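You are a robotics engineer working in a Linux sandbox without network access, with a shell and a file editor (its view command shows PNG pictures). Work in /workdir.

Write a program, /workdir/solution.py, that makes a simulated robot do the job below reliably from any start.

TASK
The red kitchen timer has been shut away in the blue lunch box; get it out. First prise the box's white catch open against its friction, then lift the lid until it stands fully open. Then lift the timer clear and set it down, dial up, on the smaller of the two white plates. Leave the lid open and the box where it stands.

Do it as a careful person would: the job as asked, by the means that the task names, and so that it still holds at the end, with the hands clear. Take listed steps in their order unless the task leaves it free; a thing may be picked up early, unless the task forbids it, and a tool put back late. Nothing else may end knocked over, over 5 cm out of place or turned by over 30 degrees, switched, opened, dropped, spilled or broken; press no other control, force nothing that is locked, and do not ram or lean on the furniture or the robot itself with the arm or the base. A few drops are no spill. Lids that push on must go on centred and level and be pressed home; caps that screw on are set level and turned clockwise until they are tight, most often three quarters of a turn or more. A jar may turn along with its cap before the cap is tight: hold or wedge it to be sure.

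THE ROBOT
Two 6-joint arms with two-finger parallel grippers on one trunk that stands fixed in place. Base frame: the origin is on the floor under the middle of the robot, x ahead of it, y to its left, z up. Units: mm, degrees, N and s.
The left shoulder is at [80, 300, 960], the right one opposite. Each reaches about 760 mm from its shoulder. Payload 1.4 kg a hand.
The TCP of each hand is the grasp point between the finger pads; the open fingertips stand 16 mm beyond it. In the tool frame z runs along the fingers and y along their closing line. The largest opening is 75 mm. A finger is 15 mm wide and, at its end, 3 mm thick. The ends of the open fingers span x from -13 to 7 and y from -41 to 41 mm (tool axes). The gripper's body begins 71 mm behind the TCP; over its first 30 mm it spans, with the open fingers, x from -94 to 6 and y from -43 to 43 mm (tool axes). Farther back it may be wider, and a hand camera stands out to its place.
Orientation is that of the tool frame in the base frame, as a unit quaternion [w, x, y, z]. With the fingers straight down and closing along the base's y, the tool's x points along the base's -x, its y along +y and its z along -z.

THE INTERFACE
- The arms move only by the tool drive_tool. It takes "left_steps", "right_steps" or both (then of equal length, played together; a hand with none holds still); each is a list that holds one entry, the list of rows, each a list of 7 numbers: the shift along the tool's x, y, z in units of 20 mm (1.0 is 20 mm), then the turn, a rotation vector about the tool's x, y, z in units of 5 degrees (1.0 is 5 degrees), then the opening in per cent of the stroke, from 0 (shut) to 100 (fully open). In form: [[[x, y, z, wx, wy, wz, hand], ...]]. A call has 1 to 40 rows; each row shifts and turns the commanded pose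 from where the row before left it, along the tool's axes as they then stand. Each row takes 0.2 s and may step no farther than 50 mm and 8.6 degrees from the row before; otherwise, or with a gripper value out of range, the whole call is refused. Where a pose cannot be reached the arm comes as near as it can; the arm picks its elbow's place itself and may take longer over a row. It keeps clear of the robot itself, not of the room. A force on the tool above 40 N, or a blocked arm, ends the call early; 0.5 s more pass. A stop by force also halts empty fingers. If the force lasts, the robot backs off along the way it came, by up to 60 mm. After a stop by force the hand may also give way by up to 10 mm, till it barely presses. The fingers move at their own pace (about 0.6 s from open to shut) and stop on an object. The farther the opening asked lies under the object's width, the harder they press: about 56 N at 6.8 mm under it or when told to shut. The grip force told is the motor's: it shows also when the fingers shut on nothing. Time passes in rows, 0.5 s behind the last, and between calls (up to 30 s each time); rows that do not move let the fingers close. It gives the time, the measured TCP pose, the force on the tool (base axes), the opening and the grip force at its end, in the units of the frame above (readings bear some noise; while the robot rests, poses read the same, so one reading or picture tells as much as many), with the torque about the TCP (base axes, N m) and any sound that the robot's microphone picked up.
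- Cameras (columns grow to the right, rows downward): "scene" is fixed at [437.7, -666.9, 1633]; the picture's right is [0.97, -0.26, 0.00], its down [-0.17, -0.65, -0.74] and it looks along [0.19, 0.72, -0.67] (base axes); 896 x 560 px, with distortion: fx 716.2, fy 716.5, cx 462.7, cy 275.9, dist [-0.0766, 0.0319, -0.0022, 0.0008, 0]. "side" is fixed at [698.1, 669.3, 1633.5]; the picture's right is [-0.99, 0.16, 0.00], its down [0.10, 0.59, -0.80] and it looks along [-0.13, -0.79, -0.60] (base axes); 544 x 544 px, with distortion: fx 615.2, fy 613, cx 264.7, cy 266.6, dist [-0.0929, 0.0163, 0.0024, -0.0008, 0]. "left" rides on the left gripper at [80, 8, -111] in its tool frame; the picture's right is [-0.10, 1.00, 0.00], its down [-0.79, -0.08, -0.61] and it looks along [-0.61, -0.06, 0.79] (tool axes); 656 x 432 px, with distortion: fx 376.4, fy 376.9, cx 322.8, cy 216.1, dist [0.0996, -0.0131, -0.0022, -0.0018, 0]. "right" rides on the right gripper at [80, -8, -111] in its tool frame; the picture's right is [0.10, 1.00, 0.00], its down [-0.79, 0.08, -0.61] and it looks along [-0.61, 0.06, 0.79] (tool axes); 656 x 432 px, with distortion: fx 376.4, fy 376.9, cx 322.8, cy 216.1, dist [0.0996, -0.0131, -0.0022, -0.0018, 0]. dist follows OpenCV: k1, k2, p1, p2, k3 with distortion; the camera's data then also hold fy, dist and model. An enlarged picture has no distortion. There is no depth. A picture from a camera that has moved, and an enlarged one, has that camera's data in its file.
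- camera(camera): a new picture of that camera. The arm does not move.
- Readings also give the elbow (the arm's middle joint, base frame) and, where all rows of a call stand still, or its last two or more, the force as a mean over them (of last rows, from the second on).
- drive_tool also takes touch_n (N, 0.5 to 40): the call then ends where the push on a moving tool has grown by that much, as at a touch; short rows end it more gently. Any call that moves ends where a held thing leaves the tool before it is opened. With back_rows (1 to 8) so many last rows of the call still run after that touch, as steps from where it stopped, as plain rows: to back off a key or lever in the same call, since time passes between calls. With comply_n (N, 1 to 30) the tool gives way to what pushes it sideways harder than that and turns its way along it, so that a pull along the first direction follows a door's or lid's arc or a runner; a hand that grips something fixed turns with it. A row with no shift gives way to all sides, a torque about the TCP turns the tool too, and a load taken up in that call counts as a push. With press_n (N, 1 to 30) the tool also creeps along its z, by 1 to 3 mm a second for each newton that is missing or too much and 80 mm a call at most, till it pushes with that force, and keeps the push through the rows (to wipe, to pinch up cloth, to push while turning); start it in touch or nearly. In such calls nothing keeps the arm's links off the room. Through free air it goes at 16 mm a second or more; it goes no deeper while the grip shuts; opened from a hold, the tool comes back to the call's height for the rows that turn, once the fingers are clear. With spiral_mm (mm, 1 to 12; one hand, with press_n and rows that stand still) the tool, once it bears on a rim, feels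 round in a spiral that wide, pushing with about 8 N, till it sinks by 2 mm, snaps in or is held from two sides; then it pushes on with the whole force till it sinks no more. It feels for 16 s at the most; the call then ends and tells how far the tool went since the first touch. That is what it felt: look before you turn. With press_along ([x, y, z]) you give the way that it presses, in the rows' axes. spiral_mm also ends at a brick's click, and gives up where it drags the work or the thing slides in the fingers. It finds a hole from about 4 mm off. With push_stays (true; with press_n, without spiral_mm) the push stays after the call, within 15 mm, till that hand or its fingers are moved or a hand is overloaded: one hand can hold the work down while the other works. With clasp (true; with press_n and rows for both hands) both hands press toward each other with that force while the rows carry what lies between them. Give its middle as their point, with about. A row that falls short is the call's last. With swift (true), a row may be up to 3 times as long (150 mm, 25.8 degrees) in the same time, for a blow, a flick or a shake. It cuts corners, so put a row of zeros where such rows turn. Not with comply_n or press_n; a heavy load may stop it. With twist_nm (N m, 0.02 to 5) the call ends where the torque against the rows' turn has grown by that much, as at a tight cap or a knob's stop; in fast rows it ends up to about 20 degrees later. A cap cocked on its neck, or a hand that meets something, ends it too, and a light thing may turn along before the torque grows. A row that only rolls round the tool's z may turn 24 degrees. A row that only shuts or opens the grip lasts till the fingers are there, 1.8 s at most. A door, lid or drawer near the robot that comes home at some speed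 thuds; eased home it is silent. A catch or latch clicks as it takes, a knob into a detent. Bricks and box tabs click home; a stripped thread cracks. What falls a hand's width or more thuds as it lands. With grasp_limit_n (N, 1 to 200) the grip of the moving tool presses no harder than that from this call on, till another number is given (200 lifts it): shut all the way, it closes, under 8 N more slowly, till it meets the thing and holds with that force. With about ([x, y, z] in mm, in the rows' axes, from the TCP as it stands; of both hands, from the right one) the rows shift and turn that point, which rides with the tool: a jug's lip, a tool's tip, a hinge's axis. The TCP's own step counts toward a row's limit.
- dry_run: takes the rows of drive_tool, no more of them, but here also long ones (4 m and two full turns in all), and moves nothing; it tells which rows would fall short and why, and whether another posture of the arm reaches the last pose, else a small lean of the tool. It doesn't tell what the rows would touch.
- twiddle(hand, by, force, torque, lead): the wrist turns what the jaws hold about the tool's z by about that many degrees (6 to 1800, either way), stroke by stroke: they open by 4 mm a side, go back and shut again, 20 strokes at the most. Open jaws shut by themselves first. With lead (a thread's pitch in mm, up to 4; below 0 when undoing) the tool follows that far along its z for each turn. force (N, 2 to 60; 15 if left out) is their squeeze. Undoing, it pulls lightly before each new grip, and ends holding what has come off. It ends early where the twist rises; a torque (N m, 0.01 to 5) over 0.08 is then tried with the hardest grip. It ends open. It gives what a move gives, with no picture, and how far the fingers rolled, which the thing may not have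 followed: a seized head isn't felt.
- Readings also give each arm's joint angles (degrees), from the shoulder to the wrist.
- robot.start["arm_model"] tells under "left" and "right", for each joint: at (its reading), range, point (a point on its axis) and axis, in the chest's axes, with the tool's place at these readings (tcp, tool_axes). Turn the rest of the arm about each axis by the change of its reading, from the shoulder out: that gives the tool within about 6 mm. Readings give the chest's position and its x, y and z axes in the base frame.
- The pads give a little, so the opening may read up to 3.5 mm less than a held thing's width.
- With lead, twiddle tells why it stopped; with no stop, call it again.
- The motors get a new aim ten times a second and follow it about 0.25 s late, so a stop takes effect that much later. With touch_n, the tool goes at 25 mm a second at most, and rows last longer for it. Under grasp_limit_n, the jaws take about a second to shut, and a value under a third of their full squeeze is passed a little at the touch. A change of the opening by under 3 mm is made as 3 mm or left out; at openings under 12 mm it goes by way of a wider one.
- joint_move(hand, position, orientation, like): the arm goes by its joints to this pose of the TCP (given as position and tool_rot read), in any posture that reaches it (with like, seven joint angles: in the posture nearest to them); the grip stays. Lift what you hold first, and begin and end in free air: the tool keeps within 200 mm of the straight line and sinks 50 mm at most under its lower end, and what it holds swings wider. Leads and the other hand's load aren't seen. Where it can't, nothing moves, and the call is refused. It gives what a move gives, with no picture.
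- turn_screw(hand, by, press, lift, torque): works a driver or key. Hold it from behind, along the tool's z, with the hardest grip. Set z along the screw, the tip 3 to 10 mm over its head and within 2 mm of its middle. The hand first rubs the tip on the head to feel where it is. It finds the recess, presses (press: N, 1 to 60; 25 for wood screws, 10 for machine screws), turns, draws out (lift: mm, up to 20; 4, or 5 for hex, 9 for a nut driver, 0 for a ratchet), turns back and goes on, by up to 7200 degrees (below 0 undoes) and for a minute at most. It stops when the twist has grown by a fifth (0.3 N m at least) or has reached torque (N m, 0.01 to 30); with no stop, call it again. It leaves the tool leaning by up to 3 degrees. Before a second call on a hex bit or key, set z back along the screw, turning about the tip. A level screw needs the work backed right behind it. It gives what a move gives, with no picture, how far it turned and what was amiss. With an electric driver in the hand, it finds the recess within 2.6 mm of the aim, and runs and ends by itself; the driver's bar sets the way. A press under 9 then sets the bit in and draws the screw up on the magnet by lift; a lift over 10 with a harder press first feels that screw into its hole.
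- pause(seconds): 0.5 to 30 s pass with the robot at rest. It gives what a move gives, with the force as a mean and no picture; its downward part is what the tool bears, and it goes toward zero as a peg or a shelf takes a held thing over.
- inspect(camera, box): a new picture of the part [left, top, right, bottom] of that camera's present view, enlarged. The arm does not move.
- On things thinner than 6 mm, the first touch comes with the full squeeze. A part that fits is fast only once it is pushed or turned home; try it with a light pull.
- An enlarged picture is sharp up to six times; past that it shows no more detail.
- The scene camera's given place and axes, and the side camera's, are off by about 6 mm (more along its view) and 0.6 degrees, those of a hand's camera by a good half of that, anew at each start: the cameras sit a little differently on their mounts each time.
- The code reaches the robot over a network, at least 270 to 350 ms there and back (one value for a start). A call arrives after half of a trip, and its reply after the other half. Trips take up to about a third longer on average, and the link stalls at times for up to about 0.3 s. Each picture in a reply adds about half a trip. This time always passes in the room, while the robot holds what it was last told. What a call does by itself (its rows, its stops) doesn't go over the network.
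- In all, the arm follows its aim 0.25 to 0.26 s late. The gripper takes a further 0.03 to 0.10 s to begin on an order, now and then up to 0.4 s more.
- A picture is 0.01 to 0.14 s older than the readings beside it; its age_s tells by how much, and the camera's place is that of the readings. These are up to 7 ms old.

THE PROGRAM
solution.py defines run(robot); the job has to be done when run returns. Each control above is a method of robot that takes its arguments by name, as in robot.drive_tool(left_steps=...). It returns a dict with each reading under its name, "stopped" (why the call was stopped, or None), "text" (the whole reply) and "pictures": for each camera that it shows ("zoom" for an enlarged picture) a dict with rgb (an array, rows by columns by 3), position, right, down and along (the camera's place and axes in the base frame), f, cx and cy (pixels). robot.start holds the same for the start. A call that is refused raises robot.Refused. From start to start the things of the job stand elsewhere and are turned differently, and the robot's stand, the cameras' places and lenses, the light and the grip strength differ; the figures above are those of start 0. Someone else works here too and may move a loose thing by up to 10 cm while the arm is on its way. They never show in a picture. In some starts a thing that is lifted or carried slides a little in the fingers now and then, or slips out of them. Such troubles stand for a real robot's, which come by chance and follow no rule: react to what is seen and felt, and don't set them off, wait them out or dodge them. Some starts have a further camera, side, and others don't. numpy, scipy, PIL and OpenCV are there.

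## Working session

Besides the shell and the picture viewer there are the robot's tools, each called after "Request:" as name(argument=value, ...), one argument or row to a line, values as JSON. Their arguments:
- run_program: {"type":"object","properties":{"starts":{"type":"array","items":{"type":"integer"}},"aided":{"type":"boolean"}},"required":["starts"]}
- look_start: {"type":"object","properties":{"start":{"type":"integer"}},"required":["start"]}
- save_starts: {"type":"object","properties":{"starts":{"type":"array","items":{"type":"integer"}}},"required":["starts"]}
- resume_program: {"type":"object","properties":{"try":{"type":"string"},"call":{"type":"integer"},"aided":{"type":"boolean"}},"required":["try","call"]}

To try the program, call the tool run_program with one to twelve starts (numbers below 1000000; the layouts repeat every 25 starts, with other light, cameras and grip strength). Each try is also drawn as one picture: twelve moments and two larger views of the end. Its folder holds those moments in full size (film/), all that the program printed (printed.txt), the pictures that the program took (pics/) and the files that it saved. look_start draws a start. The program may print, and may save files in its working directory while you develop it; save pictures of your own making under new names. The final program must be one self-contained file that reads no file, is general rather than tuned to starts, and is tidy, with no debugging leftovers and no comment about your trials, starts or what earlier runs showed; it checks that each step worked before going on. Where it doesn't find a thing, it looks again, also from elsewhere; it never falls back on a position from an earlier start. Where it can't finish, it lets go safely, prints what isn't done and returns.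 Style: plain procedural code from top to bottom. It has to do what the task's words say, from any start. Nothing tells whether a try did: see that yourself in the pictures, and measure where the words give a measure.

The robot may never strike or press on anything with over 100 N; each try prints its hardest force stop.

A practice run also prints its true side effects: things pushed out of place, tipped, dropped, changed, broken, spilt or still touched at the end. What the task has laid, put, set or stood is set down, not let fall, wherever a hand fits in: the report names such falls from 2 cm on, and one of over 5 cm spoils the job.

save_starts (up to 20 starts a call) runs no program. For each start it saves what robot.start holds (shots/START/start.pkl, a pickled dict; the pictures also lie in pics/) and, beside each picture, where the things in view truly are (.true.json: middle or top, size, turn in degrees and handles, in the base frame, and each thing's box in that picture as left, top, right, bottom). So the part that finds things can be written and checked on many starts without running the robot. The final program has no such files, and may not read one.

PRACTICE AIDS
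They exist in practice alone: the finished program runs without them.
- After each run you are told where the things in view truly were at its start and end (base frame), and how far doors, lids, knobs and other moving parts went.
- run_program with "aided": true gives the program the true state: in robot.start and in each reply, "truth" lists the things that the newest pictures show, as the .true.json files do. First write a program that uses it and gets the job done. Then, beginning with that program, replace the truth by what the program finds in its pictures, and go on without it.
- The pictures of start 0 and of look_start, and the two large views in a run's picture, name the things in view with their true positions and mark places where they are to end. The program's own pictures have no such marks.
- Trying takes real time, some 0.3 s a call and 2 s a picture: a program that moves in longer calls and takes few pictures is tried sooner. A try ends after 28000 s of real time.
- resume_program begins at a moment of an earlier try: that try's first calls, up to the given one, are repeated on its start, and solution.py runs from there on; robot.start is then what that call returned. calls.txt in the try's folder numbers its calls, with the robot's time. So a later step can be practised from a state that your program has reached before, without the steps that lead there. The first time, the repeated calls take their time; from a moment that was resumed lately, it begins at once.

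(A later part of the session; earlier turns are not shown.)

```bash
cd /workdir/runs; for s in 029_start30001 029_start40023 028_start10022 029_start32007 029_start35015; do echo $s; awk 'NR>=46{printf "%s:%.1f:%s ", $1,$2-p,substr($4,1,1)} {p=$2}' $s/calls.txt; echo; done; ls 029_start30001/pics 029_start40023/pics | grep png | tr '\n' ' '; md5sum ../solution.py 029_start30001/solution.py
```

```text
029_start30001
46:0.4:c 47:2.4:d 48:1.6:p 49:0.4:c 50:3.6:d 51:1.1:d 52:1.2:d 53:1.6:d 54:2.5:d 55:1.2:d 56:0.4:c 57:4.5:d 58:0.5:c 59:4.7:d 60:2.4:d 61:1.0:d 62:2.5:d 63:2.7:d 64:2.3:d 65:1.2:d 66:1.1:d 67:1.5:p 68:0.4:c 69:0.6:c 70:3.6:d 71:1.5:p 72:0.3:c 73:4.0:d 74:1.5:p 75:0.4:c 76:2.7:d 77:3.4:d 78:1.6:p 79:0.3:c 80:0.6:c 81:3.5:d 82:1.5:p 83:0.4:c 84:2.5:d 85:1.1:d 86:1.5:p 87:0.4:c 88:1.8:d 89:2.7:d 90:2.3:d 91:1.0:d 92:1.6:p 93:0.3:c 94:0.6:c 95:3.5:d 96:1.2:d 97:1.4:p 98:0.4:c 99:2.7:d 100:1.4:p 101:0.4:c 102:3.7:d 103:1.7:d 104:2.1:d 105:1.1:d 106:0.3:c 107:4.1:d 108:0.3:c 109:4.6:d 110:2.3:d 111:1.1:d 112:1.5:d 113:2.7:d 114:3.1:d 115:1.4:p 116:0.5:c 117:0.5:c 118:0.6:c 119:1.9:d 120:1.5:p 121:0.4:c 122:1.5:d 123:3.9:d 
029_start40023
46:2.4:d 47:1.4:p 48:0.3:c 49:3.7:d 50:1.0:d 51:1.7:d 52:2.4:d 53:1.3:d 54:0.7:d 55:0.3:c 56:0.6:c 57:2.0:d 58:2.7:d 59:3.0:d 60:1.1:d 61:1.4:p 62:0.3:c 63:0.5:c 64:3.8:d 65:1.0:d 66:1.4:p 67:0.3:c 68:2.5:d 69:1.4:p 70:0.3:c 71:3.5:d 72:1.7:d 73:2.4:d 74:1.2:d 75:0.3:c 76:0.6:c 77:4.6:d 78:0.3:c 79:4.3:d 80:2.0:d 81:1.1:d 82:1.6:d 83:2.7:d 84:2.6:d 85:1.4:p 86:0.4:c 87:0.5:c 88:1.7:d 89:1.5:p 90:0.3:c 91:4.8:d 92:2.3:d 
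028_start10022
46:0.3:c 47:0.4:c 48:4.6:d 49:1.4:p 50:0.3:c 51:2.6:d 52:1.4:p 53:0.3:c 54:3.6:d 55:1.0:d 56:1.6:d 57:2.7:d 58:1.0:d 59:1.0:d 60:0.3:c 61:0.6:c 62:4.4:d 63:0.3:c 64:4.8:d 65:1.8:d 66:1.0:d 67:2.9:d 68:2.7:d 69:2.1:d 70:1.0:d 71:1.0:d 72:1.4:p 73:0.3:c 74:0.5:c 75:3.5:d 76:1.4:p 77:0.3:c 78:4.0:d 79:1.4:p 80:0.3:c 81:2.5:d 82:3.9:d 83:1.0:d 84:1.4:p 85:0.3:c 86:0.5:c 87:3.8:d 88:1.0:d 89:1.4:p 90:0.3:c 91:2.6:d 92:1.5:p 93:0.2:c 94:3.7:d 95:1.0:d 96:1.6:d 97:2.0:d 98:1.0:d 99:1.1:d 100:0.3:c 101:3.6:d 102:0.3:c 103:4.8:d 104:2.2:d 105:1.0:d 106:2.1:d 107:2.6:d 108:2.3:d 109:1.4:p 110:0.3:c 111:0.5:c 112:2.2:d 113:1.4:p 114:0.3:c 115:1.4:d 116:4.1:d 
029_start32007
46:0.3:c 47:2.6:d 48:1.4:p 49:0.4:c 50:3.5:d 51:1.0:d 52:1.8:d 53:2.5:d 54:1.3:d 55:0.3:c 56:4.5:d 57:0.4:c 58:0.5:c 59:4.4:d 60:2.3:d 61:1.0:d 62:2.5:d 63:2.6:d 64:2.4:d 65:1.4:p 66:0.3:c 67:0.5:c 68:0.6:c 69:3.1:d 70:1.2:d 71:1.5:p 72:0.3:c 73:4.6:d 74:1.4:p 75:0.3:c 76:2.5:d 77:3.0:d 78:1.5:p 79:0.3:c 80:0.5:c 81:3.0:d 82:1.1:d 83:1.4:p 84:0.4:c 85:2.2:d 86:1.1:d 87:1.4:p 88:0.4:c 89:3.6:d 90:1.6:d 91:2.0:d 92:1.0:d 93:0.4:c 94:0.6:c 95:3.4:d 96:0.4:c 97:3.7:d 98:2.1:d 99:1.1:d 100:2.5:d 101:2.6:d 102:2.1:d 103:1.4:p 104:0.5:c 105:0.4:c 106:1.8:d 107:1.1:d 108:1.5:p 109:0.3:c 110:1.4:d 111:3.8:d 
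029_start35015
46:0.3:c 47:0.5:c 48:4.2:d 49:1.0:d 50:1.4:p 51:0.4:c 52:2.8:d 53:1.1:d 54:1.4:p 55:0.5:c 56:3.6:d 57:1.7:d 58:2.5:d 59:1.0:d 60:1.1:d 61:0.4:c 62:5.5:d 63:0.3:c 64:0.6:c 65:4.6:d 66:2.3:d 67:1.1:d 68:1.7:d 69:2.6:d 70:2.4:d 71:1.4:p 72:0.3:c 73:0.5:c 74:2.2:d 75:1.5:p 76:0.4:c 77:4.8:d 78:1.4:p 79:0.4:c 80:2.6:d 81:2.6:d 82:1.6:p 83:0.3:c 84:0.5:c 85:2.0:d 86:1.4:p 87:0.3:c 88:2.4:d 89:1.4:p 90:0.5:c 91:3.6:d 92:1.7:d 93:1.3:d 94:1.1:d 95:0.4:c 96:2.2:d 97:0.3:c 98:2.7:d 99:1.9:d 100:1.1:d 101:1.6:d 102:2.7:d 103:2.0:d 104:1.5:p 105:0.3:c 106:0.5:c 107:2.2:d 108:1.5:p 109:0.3:c 110:1.5:d 111:3.0:d 
000_left.png 000_right.png 000_scene.png 000_side.png 001_scene.png 002_scene.png 004_right.png 008_scene.png 010_right.png 014_right.png 027_right.png 039_right.png 050_right.png 054_right.png 055_scene.png 059_right.png 062_right.png 071_scene.png 073_scene.png 085_right.png 087_scene.png 090_right.png 094_left.png 099_left.png 100_scene.png 103_left.png 108_left.png 115_left.png 116_scene.png 120_left.png 124_left.png 130_scene.png 132_scene.png 141_left.png 142_scene.png 143_side.png 146_left.png 000_left.png 000_right.png 000_scene.png 000_side.png 001_scene.png 002_scene.png 004_right.png 008_scene.png 010_right.png 014_right.png 027_right.png 039_right.png 049_right.png 053_right.png 054_scene.png 058_right.png 061_right.png 070_scene.png 071_side.png 079_right.png 080_scene.png 085_right.png 088_right.png 094_scene.png 095_side.png 097_scene.png 107_right.png 108_scene.png 111_right.png 0a5341abcf9509ecbea7b539a8561765  ../solution.py
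0a5341abcf9509ecbea7b539a8561765  029_start30001/solution.py
```

View /workdir/runs/029_start30001/film.png

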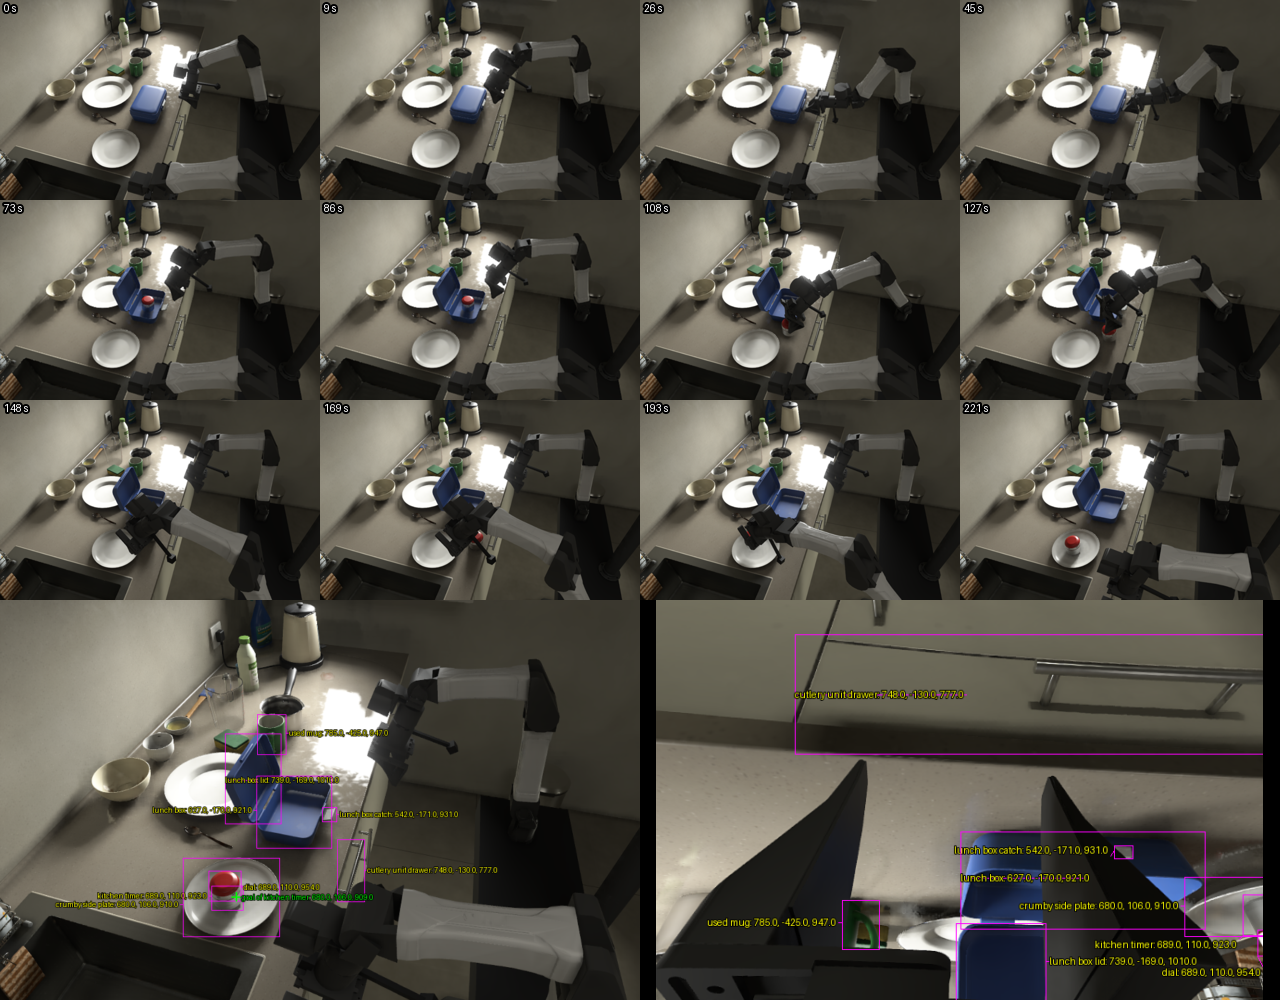

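View /workdir/runs/029_start40023/film.png

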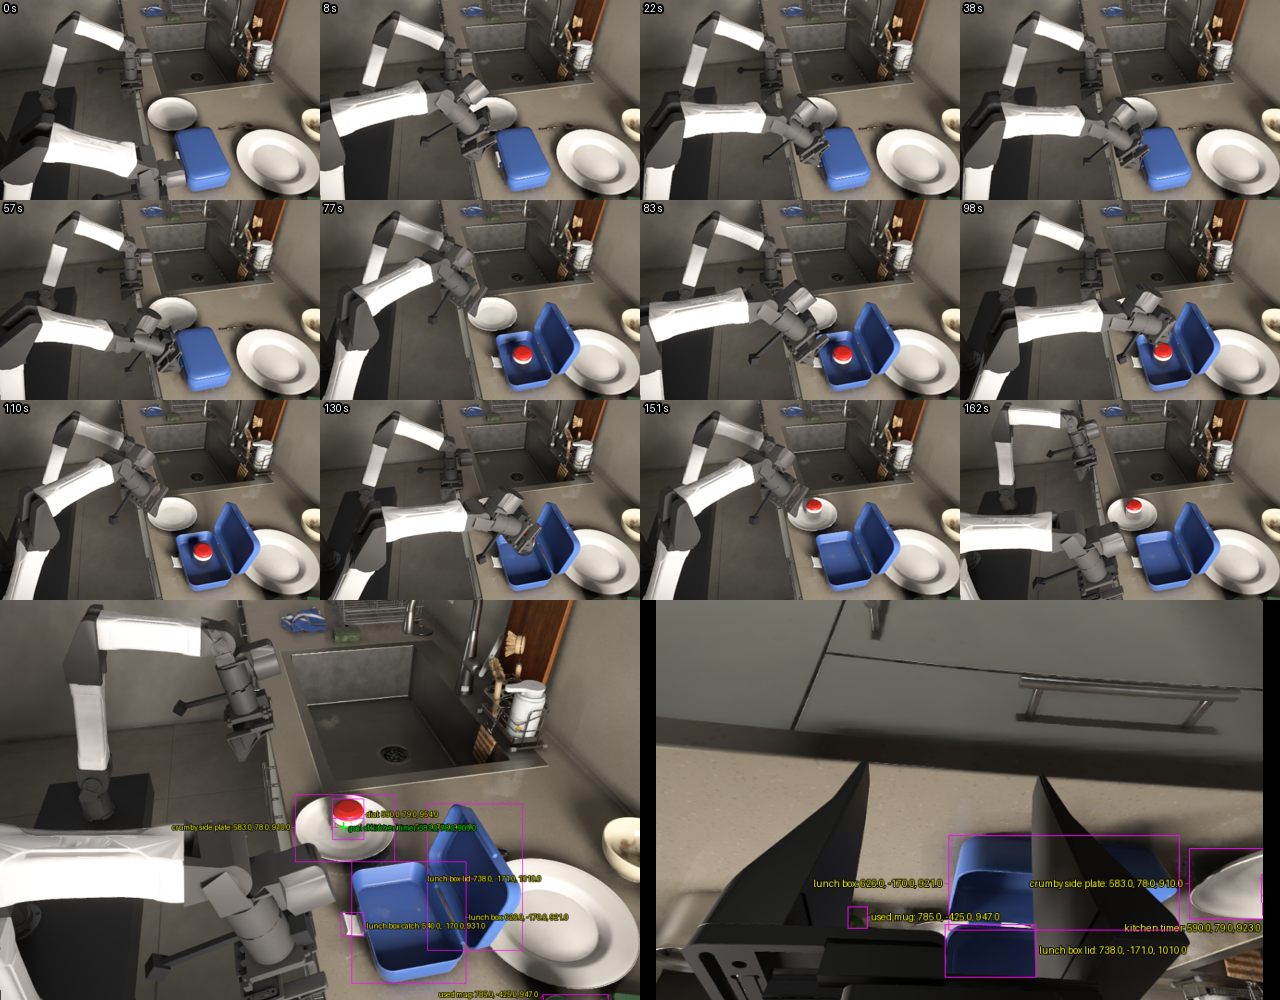

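```bash
cd /workdir && md5sum solution.py dev/main.py && python3 -m py_compile solution.py && wc -l solution.py && grep -nE "open\(|truth|pickle|imwrite|\.save\(|DEBUG|debug" solution.py; echo "grep rc=$?"
```

```text
0a5341abcf9509ecbea7b539a8561765  solution.py
0a5341abcf9509ecbea7b539a8561765  dev/main.py
1027 solution.py
grep rc=1
```

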